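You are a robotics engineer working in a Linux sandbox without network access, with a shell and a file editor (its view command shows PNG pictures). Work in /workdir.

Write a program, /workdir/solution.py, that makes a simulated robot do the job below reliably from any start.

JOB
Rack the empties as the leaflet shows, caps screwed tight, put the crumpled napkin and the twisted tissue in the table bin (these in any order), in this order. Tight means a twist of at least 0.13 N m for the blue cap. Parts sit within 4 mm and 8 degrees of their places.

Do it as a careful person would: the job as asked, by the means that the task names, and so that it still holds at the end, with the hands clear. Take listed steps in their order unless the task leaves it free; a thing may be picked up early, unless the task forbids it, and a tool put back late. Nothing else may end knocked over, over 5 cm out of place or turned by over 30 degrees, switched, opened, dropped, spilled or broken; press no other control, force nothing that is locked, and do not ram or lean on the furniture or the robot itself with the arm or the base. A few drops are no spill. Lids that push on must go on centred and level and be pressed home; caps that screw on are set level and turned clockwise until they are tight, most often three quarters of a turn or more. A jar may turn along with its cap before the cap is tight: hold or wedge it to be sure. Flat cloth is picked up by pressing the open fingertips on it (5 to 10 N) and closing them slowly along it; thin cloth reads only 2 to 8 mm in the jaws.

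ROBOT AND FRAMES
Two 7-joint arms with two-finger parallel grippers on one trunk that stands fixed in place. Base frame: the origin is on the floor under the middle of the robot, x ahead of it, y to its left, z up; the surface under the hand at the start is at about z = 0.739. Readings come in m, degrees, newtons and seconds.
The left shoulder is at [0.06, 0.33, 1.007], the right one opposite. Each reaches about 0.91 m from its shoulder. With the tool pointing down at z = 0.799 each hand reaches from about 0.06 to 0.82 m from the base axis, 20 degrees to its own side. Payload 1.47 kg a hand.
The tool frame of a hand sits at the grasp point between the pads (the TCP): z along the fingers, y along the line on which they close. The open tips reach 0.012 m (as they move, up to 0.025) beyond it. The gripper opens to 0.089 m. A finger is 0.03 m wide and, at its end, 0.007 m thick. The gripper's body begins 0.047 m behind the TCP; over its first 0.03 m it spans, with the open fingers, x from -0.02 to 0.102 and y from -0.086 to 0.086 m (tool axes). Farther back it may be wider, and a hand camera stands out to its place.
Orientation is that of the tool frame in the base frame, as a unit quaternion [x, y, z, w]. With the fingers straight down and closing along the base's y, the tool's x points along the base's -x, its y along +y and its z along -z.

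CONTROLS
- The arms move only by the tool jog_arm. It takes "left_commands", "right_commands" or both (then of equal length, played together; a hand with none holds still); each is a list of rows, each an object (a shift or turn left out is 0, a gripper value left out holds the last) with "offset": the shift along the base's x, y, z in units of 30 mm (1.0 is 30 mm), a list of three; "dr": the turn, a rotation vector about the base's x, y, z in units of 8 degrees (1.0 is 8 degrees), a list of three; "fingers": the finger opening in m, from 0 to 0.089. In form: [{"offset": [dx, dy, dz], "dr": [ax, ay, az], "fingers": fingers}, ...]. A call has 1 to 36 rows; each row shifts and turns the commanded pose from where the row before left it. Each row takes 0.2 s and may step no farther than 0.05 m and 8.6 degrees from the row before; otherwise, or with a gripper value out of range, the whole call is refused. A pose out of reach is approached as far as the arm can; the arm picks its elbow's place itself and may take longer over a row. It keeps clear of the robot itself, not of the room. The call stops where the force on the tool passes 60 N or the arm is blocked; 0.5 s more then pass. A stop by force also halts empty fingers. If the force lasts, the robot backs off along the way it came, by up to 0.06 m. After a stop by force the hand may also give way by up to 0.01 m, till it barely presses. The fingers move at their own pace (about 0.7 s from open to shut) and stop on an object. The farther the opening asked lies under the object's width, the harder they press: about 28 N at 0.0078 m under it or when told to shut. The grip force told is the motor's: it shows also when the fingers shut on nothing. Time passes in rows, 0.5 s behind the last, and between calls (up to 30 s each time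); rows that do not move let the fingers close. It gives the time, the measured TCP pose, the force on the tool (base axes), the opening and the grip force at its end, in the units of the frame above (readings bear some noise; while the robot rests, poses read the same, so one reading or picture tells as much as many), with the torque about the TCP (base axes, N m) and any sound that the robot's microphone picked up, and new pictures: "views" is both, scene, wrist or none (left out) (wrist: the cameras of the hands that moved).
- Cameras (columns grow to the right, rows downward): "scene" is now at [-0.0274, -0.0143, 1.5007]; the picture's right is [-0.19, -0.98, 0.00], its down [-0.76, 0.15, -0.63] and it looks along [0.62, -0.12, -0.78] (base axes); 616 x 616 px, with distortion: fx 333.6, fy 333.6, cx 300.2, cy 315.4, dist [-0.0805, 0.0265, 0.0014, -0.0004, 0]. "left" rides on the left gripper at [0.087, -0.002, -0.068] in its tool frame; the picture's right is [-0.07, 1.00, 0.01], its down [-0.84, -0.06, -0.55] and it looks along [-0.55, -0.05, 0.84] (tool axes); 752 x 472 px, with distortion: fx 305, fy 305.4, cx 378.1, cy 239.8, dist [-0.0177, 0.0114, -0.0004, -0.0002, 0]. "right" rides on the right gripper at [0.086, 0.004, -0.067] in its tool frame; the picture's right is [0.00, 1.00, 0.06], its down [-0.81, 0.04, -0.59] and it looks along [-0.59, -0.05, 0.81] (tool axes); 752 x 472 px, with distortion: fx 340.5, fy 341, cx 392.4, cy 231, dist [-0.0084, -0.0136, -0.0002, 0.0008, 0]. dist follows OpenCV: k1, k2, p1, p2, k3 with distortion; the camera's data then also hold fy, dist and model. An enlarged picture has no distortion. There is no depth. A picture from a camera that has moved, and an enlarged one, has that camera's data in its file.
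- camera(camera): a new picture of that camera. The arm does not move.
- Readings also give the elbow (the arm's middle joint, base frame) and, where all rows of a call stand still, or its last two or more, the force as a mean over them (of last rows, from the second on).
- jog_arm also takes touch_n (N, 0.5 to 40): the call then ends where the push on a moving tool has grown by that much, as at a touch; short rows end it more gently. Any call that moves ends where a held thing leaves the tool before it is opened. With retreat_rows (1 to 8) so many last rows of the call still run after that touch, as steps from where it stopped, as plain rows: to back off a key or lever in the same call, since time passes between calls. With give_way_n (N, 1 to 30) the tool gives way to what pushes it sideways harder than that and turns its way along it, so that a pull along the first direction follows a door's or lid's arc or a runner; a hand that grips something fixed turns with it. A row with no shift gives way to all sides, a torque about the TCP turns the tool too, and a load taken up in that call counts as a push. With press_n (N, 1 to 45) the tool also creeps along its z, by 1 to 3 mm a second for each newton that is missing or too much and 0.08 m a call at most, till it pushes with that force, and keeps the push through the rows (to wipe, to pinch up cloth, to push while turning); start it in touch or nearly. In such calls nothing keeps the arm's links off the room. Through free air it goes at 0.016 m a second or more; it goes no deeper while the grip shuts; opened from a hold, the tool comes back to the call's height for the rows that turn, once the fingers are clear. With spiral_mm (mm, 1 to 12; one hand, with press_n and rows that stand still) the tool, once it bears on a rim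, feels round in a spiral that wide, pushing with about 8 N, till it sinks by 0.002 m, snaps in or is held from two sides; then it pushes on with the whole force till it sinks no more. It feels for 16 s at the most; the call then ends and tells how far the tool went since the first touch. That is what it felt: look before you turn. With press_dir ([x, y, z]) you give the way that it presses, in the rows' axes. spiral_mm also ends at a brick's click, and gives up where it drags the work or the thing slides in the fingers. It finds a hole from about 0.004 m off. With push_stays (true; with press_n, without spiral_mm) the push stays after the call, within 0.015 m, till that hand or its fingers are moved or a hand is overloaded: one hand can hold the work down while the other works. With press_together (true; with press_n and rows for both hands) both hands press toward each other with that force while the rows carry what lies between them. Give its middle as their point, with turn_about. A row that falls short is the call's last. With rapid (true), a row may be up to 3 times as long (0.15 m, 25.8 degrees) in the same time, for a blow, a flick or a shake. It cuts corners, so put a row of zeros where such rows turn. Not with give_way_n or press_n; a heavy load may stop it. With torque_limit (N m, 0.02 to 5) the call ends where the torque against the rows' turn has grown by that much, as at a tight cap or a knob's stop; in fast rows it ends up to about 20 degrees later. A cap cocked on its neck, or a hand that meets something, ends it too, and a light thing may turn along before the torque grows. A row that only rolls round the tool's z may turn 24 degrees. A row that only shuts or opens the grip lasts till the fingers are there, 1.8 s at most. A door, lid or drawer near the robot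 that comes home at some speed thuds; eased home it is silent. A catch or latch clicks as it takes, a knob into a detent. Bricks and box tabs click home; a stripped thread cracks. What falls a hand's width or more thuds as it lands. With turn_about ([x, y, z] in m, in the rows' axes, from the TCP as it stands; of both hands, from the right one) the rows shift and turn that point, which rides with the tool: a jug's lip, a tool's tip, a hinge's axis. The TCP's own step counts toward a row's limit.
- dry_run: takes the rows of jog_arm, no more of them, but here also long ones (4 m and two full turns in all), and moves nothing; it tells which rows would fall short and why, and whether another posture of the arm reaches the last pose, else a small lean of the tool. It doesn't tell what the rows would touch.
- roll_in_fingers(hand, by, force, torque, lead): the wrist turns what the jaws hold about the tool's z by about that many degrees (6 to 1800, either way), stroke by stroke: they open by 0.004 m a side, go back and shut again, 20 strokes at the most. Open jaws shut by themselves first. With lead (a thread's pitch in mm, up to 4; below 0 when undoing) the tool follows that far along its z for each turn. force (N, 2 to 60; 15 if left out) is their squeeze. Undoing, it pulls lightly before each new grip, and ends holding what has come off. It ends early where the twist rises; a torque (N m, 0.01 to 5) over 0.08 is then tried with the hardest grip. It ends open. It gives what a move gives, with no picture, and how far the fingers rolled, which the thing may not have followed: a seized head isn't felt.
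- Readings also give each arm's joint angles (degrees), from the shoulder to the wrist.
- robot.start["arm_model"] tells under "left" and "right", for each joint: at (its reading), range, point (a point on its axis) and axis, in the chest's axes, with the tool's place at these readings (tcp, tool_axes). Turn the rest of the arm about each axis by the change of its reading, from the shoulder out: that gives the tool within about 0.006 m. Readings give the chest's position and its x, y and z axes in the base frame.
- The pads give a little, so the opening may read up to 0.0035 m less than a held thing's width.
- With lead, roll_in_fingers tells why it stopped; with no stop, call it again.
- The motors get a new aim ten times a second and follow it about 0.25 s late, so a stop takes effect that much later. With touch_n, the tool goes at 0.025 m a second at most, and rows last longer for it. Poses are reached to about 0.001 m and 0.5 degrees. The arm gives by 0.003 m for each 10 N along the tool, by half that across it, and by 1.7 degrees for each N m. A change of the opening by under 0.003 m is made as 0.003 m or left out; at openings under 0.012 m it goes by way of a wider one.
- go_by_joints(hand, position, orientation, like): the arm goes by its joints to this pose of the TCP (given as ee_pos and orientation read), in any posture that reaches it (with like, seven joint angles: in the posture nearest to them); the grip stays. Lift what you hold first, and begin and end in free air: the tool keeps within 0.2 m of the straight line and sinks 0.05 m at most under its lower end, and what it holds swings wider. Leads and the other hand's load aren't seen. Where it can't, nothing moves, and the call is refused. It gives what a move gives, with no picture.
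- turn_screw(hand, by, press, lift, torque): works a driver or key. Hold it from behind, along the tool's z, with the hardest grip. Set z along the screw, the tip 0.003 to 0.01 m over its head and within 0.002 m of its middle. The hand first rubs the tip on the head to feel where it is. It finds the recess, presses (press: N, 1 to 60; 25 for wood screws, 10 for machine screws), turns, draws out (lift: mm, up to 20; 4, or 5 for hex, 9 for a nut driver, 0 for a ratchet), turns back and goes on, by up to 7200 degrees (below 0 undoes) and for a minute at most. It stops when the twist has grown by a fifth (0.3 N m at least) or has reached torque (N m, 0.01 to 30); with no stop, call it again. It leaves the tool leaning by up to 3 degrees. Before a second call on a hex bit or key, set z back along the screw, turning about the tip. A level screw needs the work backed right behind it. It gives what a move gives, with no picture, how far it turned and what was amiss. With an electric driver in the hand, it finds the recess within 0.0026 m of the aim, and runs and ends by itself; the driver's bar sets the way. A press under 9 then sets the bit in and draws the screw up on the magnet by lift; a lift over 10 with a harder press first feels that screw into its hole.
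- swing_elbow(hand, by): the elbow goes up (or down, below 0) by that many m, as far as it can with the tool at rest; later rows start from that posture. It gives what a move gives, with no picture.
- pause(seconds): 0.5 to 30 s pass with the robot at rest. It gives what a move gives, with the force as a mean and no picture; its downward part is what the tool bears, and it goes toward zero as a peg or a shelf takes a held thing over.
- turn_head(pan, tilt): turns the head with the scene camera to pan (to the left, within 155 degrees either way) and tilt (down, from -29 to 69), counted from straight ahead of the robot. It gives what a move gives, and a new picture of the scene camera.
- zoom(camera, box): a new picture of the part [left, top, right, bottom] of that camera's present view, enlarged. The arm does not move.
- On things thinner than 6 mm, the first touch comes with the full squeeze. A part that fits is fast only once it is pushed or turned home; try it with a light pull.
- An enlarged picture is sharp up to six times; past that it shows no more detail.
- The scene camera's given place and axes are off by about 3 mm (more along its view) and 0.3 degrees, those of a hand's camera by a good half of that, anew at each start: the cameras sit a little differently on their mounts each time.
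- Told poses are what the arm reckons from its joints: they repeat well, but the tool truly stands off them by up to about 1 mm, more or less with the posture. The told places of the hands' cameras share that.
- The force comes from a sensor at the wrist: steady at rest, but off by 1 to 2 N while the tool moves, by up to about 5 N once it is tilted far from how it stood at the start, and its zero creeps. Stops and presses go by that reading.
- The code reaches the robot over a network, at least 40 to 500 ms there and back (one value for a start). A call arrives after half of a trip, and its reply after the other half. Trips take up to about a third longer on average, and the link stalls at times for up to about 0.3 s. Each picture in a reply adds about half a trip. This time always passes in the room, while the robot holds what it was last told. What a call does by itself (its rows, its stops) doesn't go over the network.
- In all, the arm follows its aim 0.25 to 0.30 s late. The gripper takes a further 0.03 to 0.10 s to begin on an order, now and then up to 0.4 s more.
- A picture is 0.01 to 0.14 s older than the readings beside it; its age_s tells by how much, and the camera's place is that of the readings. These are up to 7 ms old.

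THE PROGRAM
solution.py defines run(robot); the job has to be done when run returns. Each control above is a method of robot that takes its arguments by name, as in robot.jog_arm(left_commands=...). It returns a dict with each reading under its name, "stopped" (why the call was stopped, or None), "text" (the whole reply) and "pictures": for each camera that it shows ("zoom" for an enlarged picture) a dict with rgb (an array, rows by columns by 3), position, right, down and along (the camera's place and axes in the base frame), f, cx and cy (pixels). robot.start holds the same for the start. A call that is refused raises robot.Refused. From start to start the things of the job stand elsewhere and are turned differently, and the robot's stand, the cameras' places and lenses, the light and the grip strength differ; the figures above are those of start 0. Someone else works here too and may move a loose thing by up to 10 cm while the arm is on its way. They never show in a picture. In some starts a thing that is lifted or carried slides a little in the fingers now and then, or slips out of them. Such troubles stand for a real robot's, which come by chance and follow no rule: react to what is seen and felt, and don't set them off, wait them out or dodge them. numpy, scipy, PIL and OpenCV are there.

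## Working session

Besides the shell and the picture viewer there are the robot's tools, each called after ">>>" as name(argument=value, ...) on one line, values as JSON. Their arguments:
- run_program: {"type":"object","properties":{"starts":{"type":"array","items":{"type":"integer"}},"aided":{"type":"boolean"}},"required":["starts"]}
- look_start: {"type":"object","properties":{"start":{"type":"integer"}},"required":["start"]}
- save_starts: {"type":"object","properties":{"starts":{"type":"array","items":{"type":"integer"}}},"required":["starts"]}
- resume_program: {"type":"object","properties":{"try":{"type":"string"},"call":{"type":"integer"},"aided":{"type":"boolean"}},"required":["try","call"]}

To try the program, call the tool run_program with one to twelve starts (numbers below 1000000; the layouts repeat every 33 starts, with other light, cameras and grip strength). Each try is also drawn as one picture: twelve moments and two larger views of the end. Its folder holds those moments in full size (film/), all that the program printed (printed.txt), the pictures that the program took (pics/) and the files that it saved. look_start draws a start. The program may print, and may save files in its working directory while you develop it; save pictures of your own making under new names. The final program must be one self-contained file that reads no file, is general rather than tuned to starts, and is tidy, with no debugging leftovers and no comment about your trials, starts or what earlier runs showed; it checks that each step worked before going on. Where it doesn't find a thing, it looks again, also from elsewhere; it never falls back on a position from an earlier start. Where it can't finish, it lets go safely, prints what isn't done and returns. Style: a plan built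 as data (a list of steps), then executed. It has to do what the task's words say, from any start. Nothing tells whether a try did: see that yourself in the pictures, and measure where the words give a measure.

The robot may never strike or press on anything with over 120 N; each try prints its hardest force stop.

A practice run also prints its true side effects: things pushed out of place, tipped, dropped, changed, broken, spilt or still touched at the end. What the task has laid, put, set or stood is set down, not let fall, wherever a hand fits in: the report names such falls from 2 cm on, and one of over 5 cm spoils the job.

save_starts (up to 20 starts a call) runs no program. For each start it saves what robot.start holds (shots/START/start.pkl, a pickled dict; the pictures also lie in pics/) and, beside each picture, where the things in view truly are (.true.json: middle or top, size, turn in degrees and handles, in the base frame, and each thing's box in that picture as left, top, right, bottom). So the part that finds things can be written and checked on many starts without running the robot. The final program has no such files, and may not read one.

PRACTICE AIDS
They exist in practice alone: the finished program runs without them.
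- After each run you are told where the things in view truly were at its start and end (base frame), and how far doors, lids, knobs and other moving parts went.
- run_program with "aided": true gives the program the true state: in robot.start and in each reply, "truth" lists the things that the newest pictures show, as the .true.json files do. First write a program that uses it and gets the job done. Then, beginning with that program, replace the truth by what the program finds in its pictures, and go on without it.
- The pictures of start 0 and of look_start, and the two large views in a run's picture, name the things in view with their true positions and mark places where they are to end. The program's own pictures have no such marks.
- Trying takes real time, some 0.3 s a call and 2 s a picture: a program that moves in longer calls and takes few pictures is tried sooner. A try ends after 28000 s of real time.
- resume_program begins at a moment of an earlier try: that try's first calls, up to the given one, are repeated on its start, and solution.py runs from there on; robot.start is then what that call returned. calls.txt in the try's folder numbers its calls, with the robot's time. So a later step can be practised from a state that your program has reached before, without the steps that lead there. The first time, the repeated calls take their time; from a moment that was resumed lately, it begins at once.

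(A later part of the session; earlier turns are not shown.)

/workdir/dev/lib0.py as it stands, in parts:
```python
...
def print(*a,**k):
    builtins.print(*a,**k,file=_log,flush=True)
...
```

View /workdir/out/a.png

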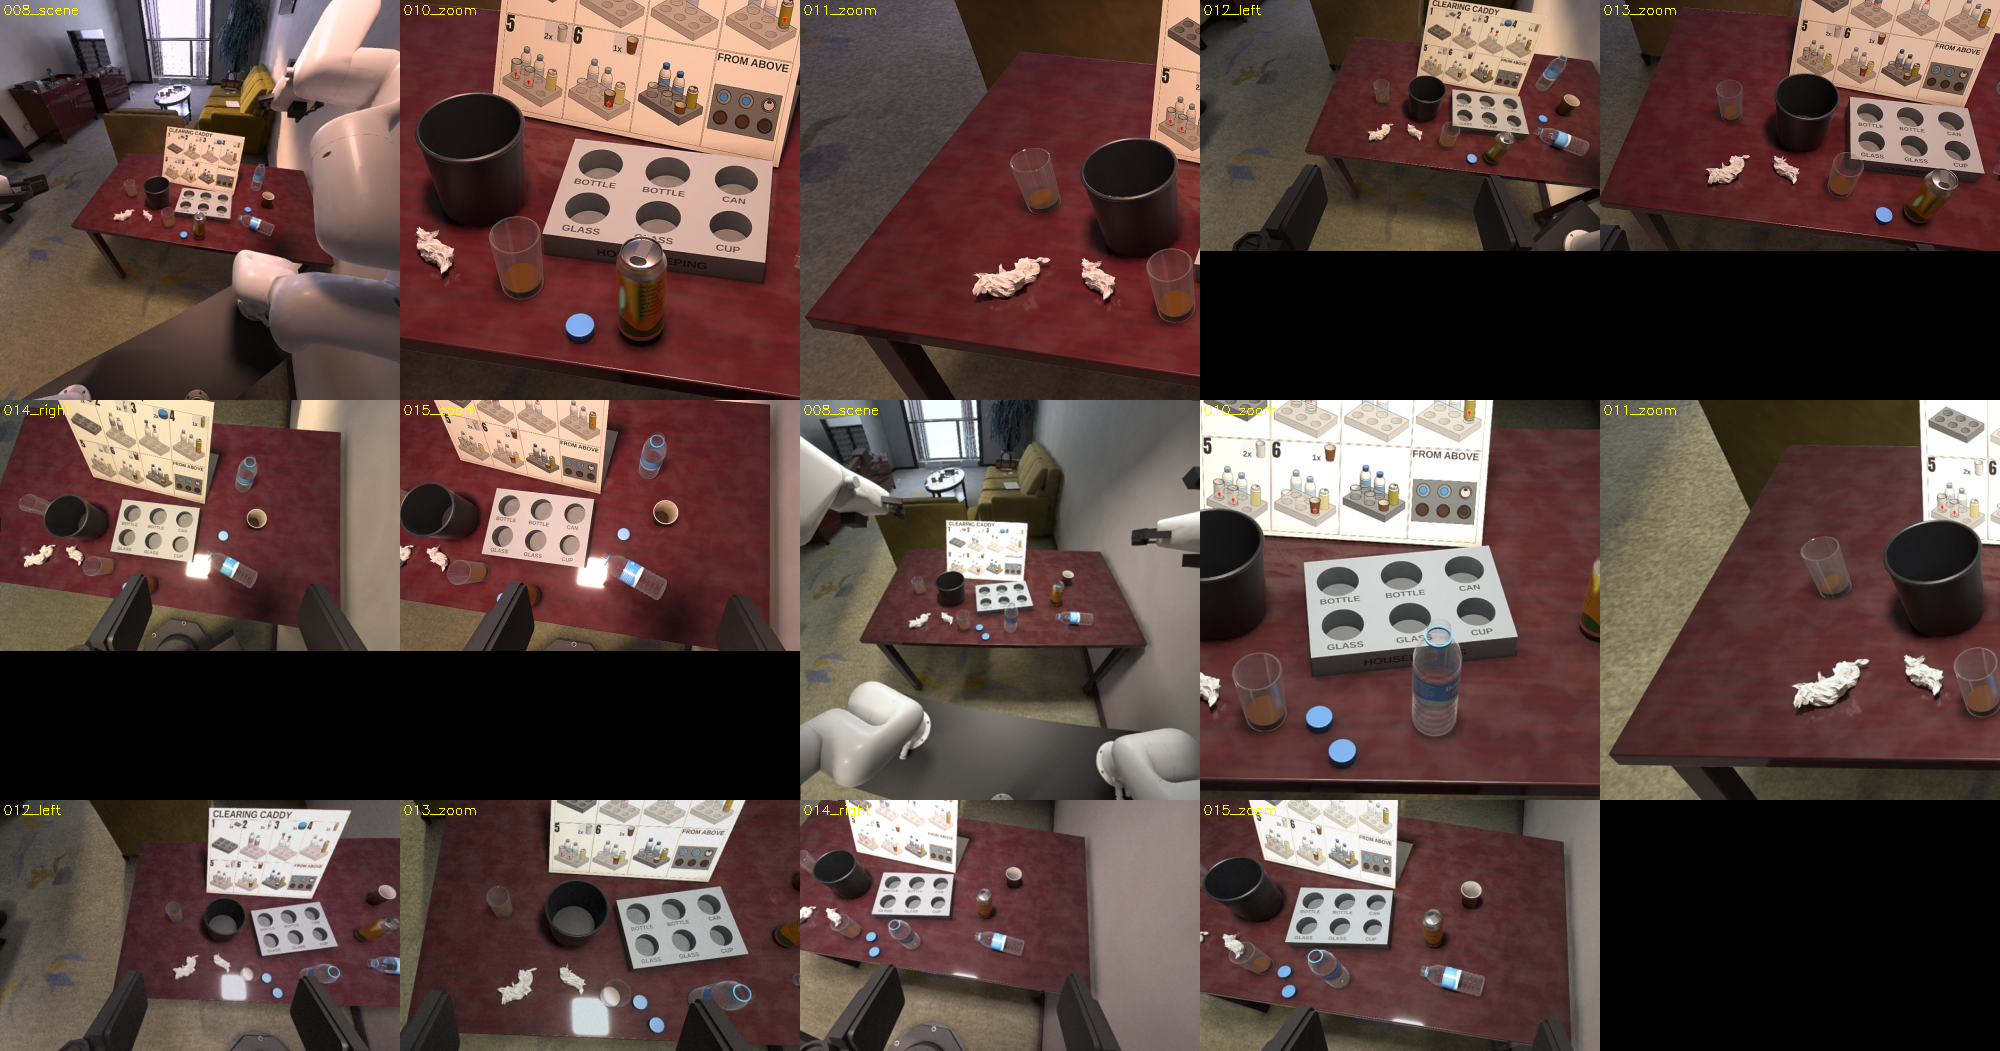

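>>> run_program(starts=[33,34,2,36,70,38,39,7,41,43,77,45], aided=true)

```text
start 33: the program ran to its end; ended at 17 s after 13 calls; force stops 0; side effects: none; picture: runs/014_start33/film.png
truly, at the start (base frame, m): drained bottle middle [0.659, -0.593, 0.826], turned -93.0 degrees; drained bottle middle [0.528, -0.457, 0.765], turned 178.0 degrees; drained can middle [0.439, -0.288, 0.807], turned -79.0 degrees; used tumbler middle [0.643, 0.282, 0.784], turned 72.0 degrees; used tumbler middle [0.659, -0.391, 0.784], turned 79.0 degrees; paper cup middle [0.818, 0.302, 0.776], turned 97.0 degrees; blue cap middle [0.513, -0.587, 0.747], turned 82.0 degrees; blue cap middle [0.474, -0.07, 0.747], turned -14.0 degrees; crumpled napkin middle [0.488, 0.242, 0.753]; twisted tissue middle [0.511, 0.12, 0.751]; table bin middle [0.687, 0.074, 0.803], turned 106.0 degrees; clearing caddy middle [0.649, -0.161, 0.759], turned -89.0 degrees
truly, at the end (base frame, m): drained bottle middle [0.659, -0.593, 0.826], turned -93.0 degrees; drained bottle middle [0.528, -0.457, 0.765], turned 178.0 degrees; drained can middle [0.439, -0.288, 0.807], turned -79.0 degrees; used tumbler middle [0.643, 0.282, 0.784], turned 72.0 degrees; used tumbler middle [0.659, -0.391, 0.784], turned 79.0 degrees; paper cup middle [0.818, 0.302, 0.776], turned 97.0 degrees; blue cap middle [0.513, -0.587, 0.747], turned 82.0 degrees; blue cap middle [0.474, -0.07, 0.747], turned -14.0 degrees; crumpled napkin middle [0.488, 0.242, 0.753]; table bin top [0.687, 0.074, 0.745], turned 106.0 degrees; twisted tissue middle [0.511, 0.12, 0.751]

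start 34: the program ran to its end; ended at 13 s after 13 calls; force stops 0; side effects: none; picture: runs/014_start34/film.png
truly, at the start (base frame, m): drained bottle middle [0.591, -0.487, 0.813], turned -122.0 degrees; drained bottle middle [0.442, -0.469, 0.755], turned 143.0 degrees; drained can middle [0.819, 0.201, 0.795], turned -18.0 degrees; used tumbler middle [0.594, -0.376, 0.773], turned 46.0 degrees; used tumbler middle [0.465, -0.612, 0.773], turned -8.0 degrees; paper cup middle [0.421, 0.142, 0.765], turned 53.0 degrees; blue cap middle [0.449, -0.325, 0.737], turned 175.0 degrees; blue cap middle [0.52, 0.083, 0.737], turned 163.0 degrees; crumpled napkin middle [0.506, 0.261, 0.744]; twisted tissue middle [0.51, 0.137, 0.742]; table bin middle [0.64, 0.123, 0.795], turned -85.0 degrees; clearing caddy middle [0.606, -0.155, 0.749], turned -121.0 degrees
truly, at the end (base frame, m): drained bottle middle [0.591, -0.487, 0.813], turned -122.0 degrees; drained bottle middle [0.442, -0.469, 0.755], turned 143.0 degrees; drained can middle [0.819, 0.201, 0.795], turned -18.0 degrees; used tumbler middle [0.594, -0.376, 0.773], turned 46.0 degrees; used tumbler middle [0.465, -0.612, 0.773], turned -8.0 degrees; paper cup middle [0.421, 0.142, 0.765], turned 53.0 degrees; blue cap middle [0.449, -0.325, 0.737], turned 175.0 degrees; blue cap middle [0.52, 0.083, 0.737], turned 163.0 degrees; crumpled napkin middle [0.506, 0.261, 0.744]; table bin top [0.64, 0.123, 0.736], turned -85.0 degrees; twisted tissue middle [0.51, 0.137, 0.742]

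start 2: the program ran to its end; ended at 13 s after 13 calls; force stops 0; side effects: none; picture: runs/014_start2/film.png
truly, at the start (base frame, m): drained bottle middle [0.52, -0.308, 0.829], turned -56.0 degrees; drained bottle middle [0.473, -0.455, 0.769], turned 157.0 degrees; drained can middle [0.812, -0.236, 0.81], turned 22.0 degrees; used tumbler middle [0.672, 0.379, 0.787], turned -138.0 degrees; used tumbler middle [0.342, 0.046, 0.787], turned 121.0 degrees; paper cup middle [0.729, -0.249, 0.779], turned -51.0 degrees; blue cap middle [0.424, -0.016, 0.751], turned -180.0 degrees; blue cap middle [0.391, -0.26, 0.751], turned -133.0 degrees; crumpled napkin middle [0.376, 0.287, 0.757]; twisted tissue middle [0.414, 0.168, 0.755]; table bin middle [0.576, 0.194, 0.809], turned 17.0 degrees; clearing caddy middle [0.599, -0.078, 0.763], turned -111.0 degrees
truly, at the end (base frame, m): drained bottle middle [0.52, -0.308, 0.829], turned -56.0 degrees; drained bottle middle [0.473, -0.455, 0.769], turned 157.0 degrees; drained can middle [0.812, -0.236, 0.81], turned 22.0 degrees; used tumbler middle [0.672, 0.379, 0.787], turned -138.0 degrees; used tumbler middle [0.342, 0.046, 0.787], turned 121.0 degrees; paper cup middle [0.729, -0.249, 0.779], turned -51.0 degrees; blue cap middle [0.424, -0.016, 0.751], turned -180.0 degrees; blue cap middle [0.391, -0.26, 0.751], turned -133.0 degrees; crumpled napkin middle [0.376, 0.287, 0.757]; table bin top [0.576, 0.194, 0.749], turned 17.0 degrees; twisted tissue middle [0.414, 0.168, 0.755]

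start 36: the program ran to its end; ended at 18 s after 13 calls; force stops 0; side effects: none; picture: runs/014_start36/film.png
truly, at the start (base frame, m): drained bottle middle [0.664, -0.272, 0.837], turned 120.0 degrees; drained bottle middle [0.495, -0.333, 0.773], turned -175.0 degrees; drained can middle [0.532, 0.318, 0.817], turned -170.0 degrees; used tumbler middle [0.834, -0.292, 0.793], turned 37.0 degrees; used tumbler middle [0.661, -0.191, 0.793], turned -74.0 degrees; paper cup middle [0.394, 0.214, 0.784], turned 38.0 degrees; blue cap middle [0.457, -0.017, 0.754], turned 96.0 degrees; blue cap middle [0.394, 0.14, 0.754], turned 7.0 degrees; crumpled napkin middle [0.411, 0.367, 0.759]; twisted tissue middle [0.454, 0.25, 0.757]; table bin middle [0.684, 0.301, 0.814], turned -161.0 degrees; clearing caddy middle [0.631, 0.058, 0.767], turned -37.0 degrees
truly, at the end (base frame, m): drained bottle middle [0.664, -0.272, 0.837], turned 120.0 degrees; drained bottle middle [0.495, -0.333, 0.773], turned -175.0 degrees; drained can middle [0.532, 0.318, 0.817], turned -170.0 degrees; used tumbler middle [0.834, -0.292, 0.793], turned 37.0 degrees; used tumbler middle [0.661, -0.191, 0.793], turned -74.0 degrees; paper cup middle [0.394, 0.214, 0.784], turned 38.0 degrees; blue cap middle [0.457, -0.017, 0.754], turned 96.0 degrees; blue cap middle [0.394, 0.14, 0.754], turned 7.0 degrees; crumpled napkin middle [0.411, 0.367, 0.759]; table bin top [0.684, 0.301, 0.752], turned -161.0 degrees; twisted tissue middle [0.454, 0.25, 0.757]

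start 70: the program ran to its end; ended at 13 s after 13 calls; force stops 0; side effects: none; picture: runs/014_start70/film.png
truly, at the start (base frame, m): drained bottle middle [0.741, -0.442, 0.826], turned 158.0 degrees; drained bottle middle [0.492, -0.538, 0.766], turned 173.0 degrees; drained can middle [0.672, -0.43, 0.807], turned -141.0 degrees; used tumbler middle [0.792, 0.239, 0.784], turned -95.0 degrees; used tumbler middle [0.553, 0.131, 0.784], turned -7.0 degrees; paper cup middle [0.708, -0.613, 0.776], turned 70.0 degrees; blue cap middle [0.534, -0.169, 0.748], turned 9.0 degrees; blue cap middle [0.575, -0.071, 0.748], turned -138.0 degrees; crumpled napkin middle [0.624, 0.214, 0.753]; twisted tissue middle [0.626, 0.089, 0.751]; table bin middle [0.74, 0.066, 0.805], turned -125.0 degrees; clearing caddy middle [0.678, -0.221, 0.76], turned -118.0 degrees
truly, at the end (base frame, m): drained bottle middle [0.741, -0.442, 0.826], turned 158.0 degrees; drained bottle middle [0.492, -0.538, 0.766], turned 173.0 degrees; drained can middle [0.672, -0.43, 0.807], turned -141.0 degrees; used tumbler middle [0.792, 0.239, 0.784], turned -95.0 degrees; used tumbler middle [0.553, 0.131, 0.784], turned -7.0 degrees; paper cup middle [0.708, -0.613, 0.776], turned 70.0 degrees; blue cap middle [0.534, -0.169, 0.748], turned 9.0 degrees; blue cap middle [0.575, -0.071, 0.748], turned -138.0 degrees; crumpled napkin middle [0.624, 0.214, 0.753]; twisted tissue middle [0.626, 0.089, 0.751]

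start 38: the program ran to its end; ended at 12 s after 13 calls; force stops 0; side effects: none; picture: runs/014_start38/film.png
truly, at the start (base frame, m): drained bottle middle [0.751, -0.479, 0.826], turned 50.0 degrees; drained bottle middle [0.439, -0.302, 0.762], turned 163.0 degrees; drained can middle [0.58, -0.347, 0.806], turned -99.0 degrees; used tumbler middle [0.727, 0.261, 0.782], turned 64.0 degrees; used tumbler middle [0.605, -0.426, 0.782], turned 1.0 degrees; paper cup middle [0.61, 0.082, 0.774], turned 154.0 degrees; blue cap middle [0.569, 0.032, 0.744], turned 122.0 degrees; blue cap middle [0.513, -0.017, 0.744], turned 87.0 degrees; crumpled napkin middle [0.629, 0.271, 0.749]; twisted tissue middle [0.621, 0.147, 0.747]; clearing caddy middle [0.703, -0.159, 0.757], turned -56.0 degrees; table bin middle [0.834, 0.138, 0.806], turned -3.0 degrees
truly, at the end (base frame, m): drained bottle middle [0.751, -0.479, 0.826], turned 50.0 degrees; drained bottle middle [0.439, -0.302, 0.762], turned 163.0 degrees; drained can middle [0.58, -0.347, 0.806], turned -99.0 degrees; used tumbler middle [0.727, 0.261, 0.782], turned 64.0 degrees; used tumbler middle [0.605, -0.426, 0.782], turned 1.0 degrees; paper cup middle [0.61, 0.082, 0.774], turned 154.0 degrees; blue cap middle [0.569, 0.032, 0.744], turned 122.0 degrees; blue cap middle [0.513, -0.017, 0.744], turned 87.0 degrees; crumpled napkin middle [0.629, 0.271, 0.749]; twisted tissue middle [0.621, 0.147, 0.747]

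start 39: the program ran to its end; ended at 14 s after 13 calls; force stops 0; side effects: none; picture: runs/014_start39/film.png
truly, at the start (base frame, m): drained bottle middle [0.827, -0.21, 0.817], turned -83.0 degrees; drained bottle middle [0.589, -0.251, 0.76], turned 176.0 degrees; drained can middle [0.747, -0.129, 0.799], turned 95.0 degrees; used tumbler middle [0.662, 0.471, 0.777], turned 73.0 degrees; used tumbler middle [0.528, -0.055, 0.777], turned -115.0 degrees; paper cup middle [0.705, -0.228, 0.77], turned -87.0 degrees; blue cap middle [0.504, 0.056, 0.743], turned -142.0 degrees; blue cap middle [0.463, 0.207, 0.743], turned 17.0 degrees; crumpled napkin middle [0.465, 0.46, 0.749]; twisted tissue middle [0.511, 0.344, 0.747]; clearing caddy middle [0.678, 0.114, 0.755], turned -109.0 degrees; table bin middle [0.679, 0.351, 0.796], turned 175.0 degrees
truly, at the end (base frame, m): drained bottle middle [0.827, -0.21, 0.817], turned -83.0 degrees; drained bottle middle [0.589, -0.251, 0.76], turned 176.0 degrees; drained can middle [0.747, -0.129, 0.799], turned 95.0 degrees; used tumbler middle [0.662, 0.471, 0.777], turned 73.0 degrees; used tumbler middle [0.528, -0.055, 0.777], turned -115.0 degrees; paper cup middle [0.705, -0.228, 0.77], turned -87.0 degrees; blue cap middle [0.504, 0.056, 0.743], turned -142.0 degrees; blue cap middle [0.463, 0.207, 0.743], turned 17.0 degrees; crumpled napkin middle [0.465, 0.46, 0.749]; table bin top [0.679, 0.351, 0.741], turned 175.0 degrees; twisted tissue middle [0.511, 0.344, 0.747]

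start 7: the program ran to its end; ended at 19 s after 13 calls; force stops 0; side effects: none; picture: runs/014_start7/film.png
truly, at the start (base frame, m): drained bottle middle [0.532, -0.427, 0.828], turned 57.0 degrees; drained bottle middle [0.414, -0.373, 0.771], turned 164.0 degrees; drained can middle [0.422, -0.185, 0.81], turned -49.0 degrees; used tumbler middle [0.484, 0.215, 0.788], turned 67.0 degrees; used tumbler middle [0.557, -0.548, 0.788], turned -165.0 degrees; paper cup middle [0.385, 0.025, 0.781], turned 34.0 degrees; blue cap middle [0.502, 0.069, 0.754], turned 64.0 degrees; blue cap middle [0.348, -0.313, 0.754], turned -101.0 degrees; crumpled napkin middle [0.526, 0.278, 0.76]; twisted tissue middle [0.526, 0.154, 0.758]; clearing caddy middle [0.606, -0.19, 0.766], turned -57.0 degrees; table bin middle [0.694, 0.09, 0.815], turned 28.0 degrees
truly, at the end (base frame, m): drained bottle middle [0.532, -0.427, 0.828], turned 57.0 degrees; drained bottle middle [0.414, -0.373, 0.771], turned 164.0 degrees; drained can middle [0.422, -0.185, 0.81], turned -49.0 degrees; used tumbler middle [0.484, 0.215, 0.788], turned 67.0 degrees; used tumbler middle [0.557, -0.548, 0.788], turned -165.0 degrees; paper cup middle [0.385, 0.025, 0.781], turned 34.0 degrees; blue cap middle [0.502, 0.069, 0.754], turned 64.0 degrees; blue cap middle [0.348, -0.313, 0.754], turned -101.0 degrees; crumpled napkin middle [0.526, 0.278, 0.76]; twisted tissue middle [0.526, 0.154, 0.758]

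start 41: the program ran to its end; ended at 12 s after 13 calls; force stops 0; side effects: none; picture: runs/014_start41/film.png
truly, at the start (base frame, m): drained bottle middle [0.679, -0.536, 0.83], turned -34.0 degrees; drained bottle middle [0.497, -0.417, 0.765], turned 171.0 degrees; drained can middle [0.567, -0.49, 0.81], turned -20.0 degrees; used tumbler middle [0.607, 0.318, 0.785], turned 43.0 degrees; used tumbler middle [0.793, -0.221, 0.785], turned 50.0 degrees; paper cup middle [0.454, -0.089, 0.777], turned 90.0 degrees; blue cap middle [0.479, 0.065, 0.746], turned -80.0 degrees; blue cap middle [0.422, 0.039, 0.746], turned -114.0 degrees; crumpled napkin middle [0.526, 0.318, 0.751]; twisted tissue middle [0.542, 0.195, 0.749]; clearing caddy middle [0.633, -0.09, 0.759], turned -88.0 degrees; table bin middle [0.749, 0.209, 0.8], turned 150.0 degrees
truly, at the end (base frame, m): drained bottle middle [0.679, -0.536, 0.83], turned -34.0 degrees; drained bottle middle [0.497, -0.417, 0.765], turned 171.0 degrees; drained can middle [0.567, -0.49, 0.81], turned -20.0 degrees; used tumbler middle [0.607, 0.318, 0.785], turned 43.0 degrees; used tumbler middle [0.793, -0.221, 0.785], turned 50.0 degrees; paper cup middle [0.454, -0.089, 0.777], turned 90.0 degrees; blue cap middle [0.479, 0.065, 0.746], turned -80.0 degrees; blue cap middle [0.422, 0.039, 0.746], turned -114.0 degrees; crumpled napkin middle [0.526, 0.318, 0.751]; table bin top [0.749, 0.209, 0.744], turned 150.0 degrees; twisted tissue middle [0.542, 0.195, 0.749]

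start 43: the program ran to its end; ended at 13 s after 13 calls; force stops 0; side effects: none; picture: runs/014_start43/film.png
truly, at the start (base frame, m): drained bottle middle [0.709, -0.333, 0.833], turned 109.0 degrees; drained bottle middle [0.531, -0.467, 0.774], turned 144.0 degrees; drained can middle [0.461, -0.198, 0.815], turned -90.0 degrees; used tumbler middle [0.561, 0.301, 0.792], turned 53.0 degrees; used tumbler middle [0.472, 0.063, 0.792], turned 2.0 degrees; paper cup middle [0.565, -0.31, 0.785], turned -2.0 degrees; blue cap middle [0.727, -0.027, 0.757], turned -126.0 degrees; blue cap middle [0.455, -0.024, 0.757], turned 107.0 degrees; crumpled napkin middle [0.458, 0.298, 0.763]; twisted tissue middle [0.481, 0.176, 0.761]; table bin middle [0.588, 0.164, 0.812], turned -95.0 degrees; clearing caddy middle [0.598, -0.105, 0.769], turned -91.0 degrees
truly, at the end (base frame, m): drained bottle middle [0.709, -0.333, 0.833], turned 109.0 degrees; drained bottle middle [0.531, -0.467, 0.774], turned 144.0 degrees; drained can middle [0.461, -0.198, 0.815], turned -90.0 degrees; used tumbler middle [0.561, 0.301, 0.792], turned 53.0 degrees; used tumbler middle [0.472, 0.063, 0.792], turned 2.0 degrees; paper cup middle [0.565, -0.31, 0.785], turned -2.0 degrees; blue cap middle [0.727, -0.027, 0.757], turned -126.0 degrees; blue cap middle [0.455, -0.024, 0.757], turned 107.0 degrees; crumpled napkin middle [0.458, 0.298, 0.763]; table bin top [0.588, 0.164, 0.756], turned -95.0 degrees; twisted tissue middle [0.481, 0.176, 0.761]

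start 77: the program ran to its end; ended at 13 s after 13 calls; force stops 0; side effects: none; picture: runs/014_start77/film.png
truly, at the start (base frame, m): drained bottle middle [0.448, 0.297, 0.822], turned 16.0 degrees; drained bottle middle [0.55, -0.315, 0.765], turned 178.0 degrees; drained can middle [0.826, -0.329, 0.804], turned -78.0 degrees; used tumbler middle [0.629, -0.474, 0.782], turned 76.0 degrees; used tumbler middle [0.658, -0.358, 0.782], turned 71.0 degrees; paper cup middle [0.537, 0.183, 0.775], turned -164.0 degrees; blue cap middle [0.491, -0.101, 0.748], turned 14.0 degrees; blue cap middle [0.553, -0.165, 0.748], turned 88.0 degrees; crumpled napkin middle [0.502, 0.394, 0.754]; twisted tissue middle [0.536, 0.274, 0.752]; clearing caddy middle [0.681, -0.031, 0.759], turned -112.0 degrees; table bin middle [0.769, 0.402, 0.807], turned -46.0 degrees
truly, at the end (base frame, m): drained bottle middle [0.448, 0.297, 0.822], turned 16.0 degrees; drained bottle middle [0.55, -0.315, 0.765], turned 178.0 degrees; drained can middle [0.826, -0.329, 0.804], turned -78.0 degrees; used tumbler middle [0.629, -0.474, 0.782], turned 76.0 degrees; used tumbler middle [0.658, -0.358, 0.782], turned 71.0 degrees; paper cup middle [0.537, 0.183, 0.775], turned -164.0 degrees; blue cap middle [0.491, -0.101, 0.748], turned 14.0 degrees; blue cap middle [0.553, -0.165, 0.748], turned 88.0 degrees; crumpled napkin middle [0.502, 0.394, 0.754]; twisted tissue middle [0.536, 0.274, 0.752]

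start 45: the program ran to its end; ended at 13 s after 13 calls; force stops 0; side effects: none; picture: runs/014_start45/film.png
truly, at the start (base frame, m): drained bottle middle [0.728, -0.281, 0.837], turned 76.0 degrees; drained bottle middle [0.544, -0.404, 0.771], turned 177.0 degrees; drained can middle [0.624, -0.378, 0.816], turned 68.0 degrees; used tumbler middle [0.739, -0.389, 0.791], turned -125.0 degrees; used tumbler middle [0.645, 0.351, 0.791], turned 180.0 degrees; paper cup middle [0.559, 0.144, 0.783], turned -95.0 degrees; blue cap middle [0.464, -0.153, 0.752], turned -134.0 degrees; blue cap middle [0.453, 0.159, 0.752], turned 34.0 degrees; crumpled napkin middle [0.544, 0.351, 0.757]; twisted tissue middle [0.559, 0.227, 0.755]; table bin middle [0.709, 0.195, 0.811], turned -113.0 degrees; clearing caddy middle [0.664, -0.087, 0.766], turned -75.0 degrees
truly, at the end (base frame, m): drained bottle middle [0.728, -0.281, 0.837], turned 76.0 degrees; drained bottle middle [0.544, -0.404, 0.771], turned 177.0 degrees; drained can middle [0.624, -0.378, 0.816], turned 68.0 degrees; used tumbler middle [0.739, -0.389, 0.791], turned -125.0 degrees; used tumbler middle [0.645, 0.351, 0.791], turned 180.0 degrees; paper cup middle [0.559, 0.144, 0.783], turned -95.0 degrees; blue cap middle [0.464, -0.153, 0.752], turned -134.0 degrees; blue cap middle [0.453, 0.159, 0.752], turned 34.0 degrees; crumpled napkin middle [0.544, 0.351, 0.757]; table bin top [0.709, 0.195, 0.75], turned -113.0 degrees; twisted tissue middle [0.559, 0.227, 0.755]
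```

>>> run_program(starts=[47,48,16,50,84,52], aided=true)

```text
start 47: the program ran to its end; ended at 14 s after 13 calls; force stops 0; side effects: none; picture: runs/015_start47/film.png
truly, at the start (base frame, m): drained bottle middle [0.499, -0.312, 0.814], turned -10.0 degrees; drained bottle middle [0.431, -0.463, 0.755], turned 140.0 degrees; drained can middle [0.65, -0.478, 0.796], turned 92.0 degrees; used tumbler middle [0.674, 0.101, 0.773], turned 115.0 degrees; used tumbler middle [0.568, -0.639, 0.773], turned 19.0 degrees; paper cup middle [0.591, -0.061, 0.766], turned 144.0 degrees; blue cap middle [0.451, -0.163, 0.737], turned -100.0 degrees; blue cap middle [0.413, -0.295, 0.737], turned -171.0 degrees; crumpled napkin middle [0.6, 0.145, 0.744]; table bin top [0.808, -0.012, 0.736], turned -22.0 degrees; twisted tissue middle [0.594, 0.02, 0.742]
truly, at the end (base frame, m): drained bottle middle [0.499, -0.312, 0.814], turned -10.0 degrees; drained bottle middle [0.431, -0.463, 0.755], turned 140.0 degrees; drained can middle [0.65, -0.478, 0.796], turned 92.0 degrees; used tumbler middle [0.674, 0.101, 0.773], turned 115.0 degrees; used tumbler middle [0.568, -0.639, 0.773], turned 19.0 degrees; paper cup middle [0.591, -0.061, 0.766], turned 144.0 degrees; blue cap middle [0.451, -0.163, 0.737], turned -100.0 degrees; blue cap middle [0.413, -0.295, 0.737], turned -171.0 degrees; crumpled napkin middle [0.6, 0.145, 0.744]; twisted tissue middle [0.594, 0.02, 0.742]

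start 48: the program ran to its end; ended at 12 s after 13 calls; force stops 0; side effects: none; picture: runs/015_start48/film.png
truly, at the start (base frame, m): drained bottle middle [0.64, -0.595, 0.823], turned 50.0 degrees; drained bottle middle [0.479, -0.403, 0.758], turned -171.0 degrees; drained can middle [0.609, -0.323, 0.803], turned -115.0 degrees; used tumbler middle [0.607, 0.303, 0.778], turned -2.0 degrees; used tumbler middle [0.646, -0.463, 0.778], turned 119.0 degrees; paper cup middle [0.439, 0.027, 0.77], turned -2.0 degrees; blue cap middle [0.418, -0.175, 0.739], turned -104.0 degrees; blue cap middle [0.463, -0.126, 0.739], turned 48.0 degrees; crumpled napkin middle [0.501, 0.286, 0.745]; twisted tissue middle [0.52, 0.163, 0.743]; table bin middle [0.646, 0.162, 0.8], turned -114.0 degrees; clearing caddy middle [0.628, -0.099, 0.753], turned -71.0 degrees
truly, at the end (base frame, m): drained bottle middle [0.64, -0.595, 0.823], turned 50.0 degrees; drained bottle middle [0.479, -0.403, 0.758], turned -171.0 degrees; drained can middle [0.609, -0.323, 0.803], turned -115.0 degrees; used tumbler middle [0.607, 0.303, 0.778], turned -2.0 degrees; used tumbler middle [0.646, -0.463, 0.778], turned 119.0 degrees; paper cup middle [0.439, 0.027, 0.77], turned -2.0 degrees; blue cap middle [0.418, -0.175, 0.739], turned -104.0 degrees; blue cap middle [0.463, -0.126, 0.739], turned 48.0 degrees; crumpled napkin middle [0.501, 0.286, 0.745]; table bin top [0.646, 0.162, 0.738], turned -114.0 degrees; twisted tissue middle [0.52, 0.163, 0.743]

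start 16: the program ran to its end; ended at 11 s after 13 calls; force stops 0; side effects: none; picture: runs/015_start16/film.png
truly, at the start (base frame, m): drained bottle middle [0.689, -0.291, 0.825], turned 62.0 degrees; drained bottle middle [0.476, -0.345, 0.764], turned 174.0 degrees; drained can middle [0.455, -0.178, 0.806], turned 176.0 degrees; used tumbler middle [0.59, -0.21, 0.783], turned 9.0 degrees; used tumbler middle [0.635, -0.371, 0.783], turned -3.0 degrees; paper cup middle [0.615, 0.402, 0.775], turned 30.0 degrees; blue cap middle [0.432, 0.034, 0.746], turned 5.0 degrees; blue cap middle [0.427, 0.196, 0.746], turned -42.0 degrees; crumpled napkin middle [0.44, 0.373, 0.752]; twisted tissue middle [0.476, 0.254, 0.75]; table bin middle [0.654, 0.22, 0.803], turned -66.0 degrees; clearing caddy middle [0.637, -0.014, 0.759], turned -100.0 degrees
truly, at the end (base frame, m): drained bottle middle [0.689, -0.291, 0.825], turned 62.0 degrees; drained bottle middle [0.476, -0.345, 0.764], turned 174.0 degrees; drained can middle [0.455, -0.178, 0.806], turned 176.0 degrees; used tumbler middle [0.59, -0.21, 0.783], turned 9.0 degrees; used tumbler middle [0.635, -0.371, 0.783], turned -3.0 degrees; paper cup middle [0.615, 0.402, 0.775], turned 30.0 degrees; blue cap middle [0.432, 0.034, 0.746], turned 5.0 degrees; blue cap middle [0.427, 0.196, 0.746], turned -42.0 degrees; crumpled napkin middle [0.44, 0.373, 0.752]; table bin top [0.654, 0.22, 0.744], turned -66.0 degrees; twisted tissue middle [0.476, 0.254, 0.75]

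start 50: the program ran to its end; ended at 13 s after 13 calls; force stops 0; side effects: none; picture: runs/015_start50/film.png
truly, at the start (base frame, m): drained bottle middle [0.66, -0.339, 0.827], turned 5.0 degrees; drained bottle middle [0.569, -0.379, 0.77], turned 178.0 degrees; drained can middle [0.723, 0.383, 0.809], turned -132.0 degrees; used tumbler middle [0.547, 0.014, 0.788], turned 138.0 degrees; used tumbler middle [0.804, -0.42, 0.788], turned 10.0 degrees; paper cup middle [0.56, -0.136, 0.78], turned -160.0 degrees; blue cap middle [0.528, -0.047, 0.753], turned 35.0 degrees; blue cap middle [0.626, 0.107, 0.753], turned 64.0 degrees; crumpled napkin middle [0.565, 0.303, 0.76]; twisted tissue middle [0.589, 0.181, 0.758]; clearing caddy middle [0.707, -0.117, 0.765], turned -71.0 degrees; table bin middle [0.767, 0.182, 0.815], turned 1.0 degrees
truly, at the end (base frame, m): drained bottle middle [0.66, -0.339, 0.827], turned 5.0 degrees; drained bottle middle [0.569, -0.379, 0.77], turned 178.0 degrees; drained can middle [0.723, 0.383, 0.809], turned -132.0 degrees; used tumbler middle [0.547, 0.014, 0.788], turned 138.0 degrees; used tumbler middle [0.804, -0.42, 0.788], turned 10.0 degrees; paper cup middle [0.56, -0.136, 0.78], turned -160.0 degrees; blue cap middle [0.528, -0.047, 0.753], turned 35.0 degrees; blue cap middle [0.626, 0.107, 0.753], turned 64.0 degrees; crumpled napkin middle [0.565, 0.303, 0.76]; twisted tissue middle [0.589, 0.181, 0.758]

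start 84: the program ran to its end; ended at 14 s after 13 calls; force stops 0; side effects: none; picture: runs/015_start84/film.png
truly, at the start (base frame, m): drained bottle middle [0.626, -0.526, 0.816], turned 10.0 degrees; drained bottle middle [0.546, -0.474, 0.76], turned 173.0 degrees; drained can middle [0.9, 0.19, 0.799], turned 158.0 degrees; used tumbler middle [0.535, -0.196, 0.777], turned 50.0 degrees; used tumbler middle [0.511, 0.004, 0.777], turned 120.0 degrees; paper cup middle [0.685, -0.418, 0.77], turned -82.0 degrees; blue cap middle [0.468, -0.248, 0.743], turned 156.0 degrees; blue cap middle [0.568, -0.109, 0.743], turned -105.0 degrees; crumpled napkin middle [0.644, 0.272, 0.75]; twisted tissue middle [0.637, 0.147, 0.748]; clearing caddy middle [0.708, -0.154, 0.755], turned -106.0 degrees
truly, at the end (base frame, m): drained bottle middle [0.626, -0.526, 0.816], turned 10.0 degrees; drained bottle middle [0.546, -0.474, 0.76], turned 173.0 degrees; drained can middle [0.9, 0.19, 0.799], turned 158.0 degrees; used tumbler middle [0.535, -0.196, 0.777], turned 50.0 degrees; used tumbler middle [0.511, 0.004, 0.777], turned 120.0 degrees; paper cup middle [0.685, -0.418, 0.77], turned -82.0 degrees; blue cap middle [0.468, -0.248, 0.743], turned 156.0 degrees; blue cap middle [0.568, -0.109, 0.743], turned -105.0 degrees; crumpled napkin middle [0.644, 0.272, 0.75]; twisted tissue middle [0.637, 0.147, 0.748]

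start 52: the program ran to its end; ended at 18 s after 13 calls; force stops 0; side effects: none; picture: runs/015_start52/film.png
truly, at the start (base frame, m): drained bottle middle [0.79, 0.042, 0.819], turned 53.0 degrees; drained bottle middle [0.574, -0.327, 0.761], turned 139.0 degrees; drained can middle [0.45, -0.084, 0.801], turned -43.0 degrees; used tumbler middle [0.428, 0.258, 0.779], turned -126.0 degrees; used tumbler middle [0.793, -0.239, 0.779], turned 69.0 degrees; paper cup middle [0.469, 0.476, 0.771], turned -154.0 degrees; blue cap middle [0.605, -0.23, 0.744], turned -93.0 degrees; blue cap middle [0.47, 0.132, 0.744], turned 48.0 degrees; crumpled napkin middle [0.472, 0.392, 0.75]; table bin top [0.649, 0.296, 0.743], turned 115.0 degrees; twisted tissue middle [0.506, 0.272, 0.748]; clearing caddy middle [0.611, -0.013, 0.756], turned -101.0 degrees; table bin middle [0.649, 0.296, 0.805], turned 115.0 degrees
truly, at the end (base frame, m): drained bottle middle [0.79, 0.042, 0.819], turned 53.0 degrees; drained bottle middle [0.574, -0.327, 0.761], turned 139.0 degrees; drained can middle [0.45, -0.084, 0.801], turned -43.0 degrees; used tumbler middle [0.428, 0.258, 0.779], turned -126.0 degrees; used tumbler middle [0.793, -0.239, 0.779], turned 69.0 degrees; paper cup middle [0.469, 0.476, 0.771], turned -154.0 degrees; blue cap middle [0.605, -0.23, 0.744], turned -93.0 degrees; blue cap middle [0.47, 0.132, 0.744], turned 48.0 degrees; crumpled napkin middle [0.472, 0.392, 0.75]; table bin top [0.649, 0.296, 0.743], turned 115.0 degrees; twisted tissue middle [0.506, 0.272, 0.748]
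```

```bash
cd /workdir && cat > dev/data.py <<'EOF'
import glob,pickle,numpy as np
def surveys():
    out={}
    for f in glob.glob('/workdir/runs/01[345]_*/survey.pkl'):
        k=int(f.split('start')[1].split('/')[0]); out[k%33]=(k,f)
    return dict(sorted(out.items()))
def load(layout):
    k,f=surveys()[layout]; rec=pickle.load(open(f,'rb'))
    import json
    T=[]
    lists=[t for t in rec['truth'] if t]+[rec['start_truth'] or []]+[json.load(open(g))['things'] for g in glob.glob(f'/workdir/shots/{layout}/pics/*.true.json')]
    for l in lists:
        for t in l:
            if 'centre' not in t: continue
            if not any(u['name']==t['name'] and np.hypot(u['centre'][0]-t['centre'][0],u['centre'][1]-t['centre'][1])<0.01 for u in T): T.append(t)
    rec['T']=T; rec['start']=k
    cap=[t for t in T if 'cap' in t['name']][0]; rec['z']=np.mean([t['foot_top_z'][0] for t in T if t['name'] in('blue cap','drained can','used tumbler','paper cup')])
    rec['s']=np.mean([t['size'][2]/h for t in T for n,h in(('drained bottle',0.172),('drained can',0.134)) if t['name']==n])
    return rec
EOF
python3 - <<'EOF'
import sys; sys.path.insert(0,'/workdir/dev')
import data,cv2,numpy as np
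ims=[]
for L in data.surveys():
    r=data.load(L); print(L,r['start'],round(r['z'],4),round(r['s'],3),len(r['T']),[ (t['size'],t['centre'],t['yaw'],t['tilt']) for t in r['T'] if 'leaflet' in t['name']],[t['size'] for t in r['T'] if 'bin' in t['name']])
    im=r['views'][3][2]['rgb'][:,:,::-1].copy(); im=cv2.resize(im,(400,400),interpolation=cv2.INTER_AREA); cv2.putText(im,str(L),(5,390),0,0.8,(0,255,255),2); ims.append(im)
cv2.imwrite('out/a.png',np.vstack([np.hstack(ims[i:i+5]) for i in range(0,20,5)]))
EOF
```

```text
0 33 0.739 1.006 12 [] [[0.148, 0.148, 0.127]]
1 34 0.73 0.971 12 [] [[0.143, 0.143, 0.129]]
2 2 0.743 0.994 12 [] [[0.139, 0.139, 0.132]]
3 36 0.746 1.063 12 [] [[0.139, 0.139, 0.137]]
4 70 0.74 1.0 12 [] [[0.135, 0.135, 0.13]]
5 38 0.736 1.052 12 [] [[0.148, 0.148, 0.14]]
6 39 0.736 0.948 12 [] [[0.142, 0.142, 0.121]]
7 7 0.747 0.941 12 [] [[0.134, 0.134, 0.137]]
8 41 0.738 1.069 12 [] [[0.136, 0.136, 0.125]]
9 42 0.734 0.971 12 [] [[0.136, 0.136, 0.124]]
10 43 0.75 0.971 12 [] [[0.143, 0.143, 0.125]]
11 77 0.74 0.952 12 [] [[0.136, 0.136, 0.134]]
12 45 0.744 1.075 12 [] [[0.146, 0.146, 0.133]]
13 13 0.745 1.04 13 [([0.452, 0.207, 0.286], [0.826, -0.518, 0.888], -135.0, 0)] [[0.136, 0.136, 0.132]]
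14 47 0.73 0.981 12 [] [[0.136, 0.136, 0.128]]
15 48 0.731 1.065 12 [] [[0.135, 0.135, 0.138]]
16 16 0.738 1.004 12 [] [[0.13, 0.13, 0.128]]
17 50 0.746 0.941 12 [] [[0.15, 0.15, 0.137]]
18 84 0.736 0.929 11 [] []
19 52 0.737 0.958 12 [] [[0.143, 0.143, 0.136]]
```

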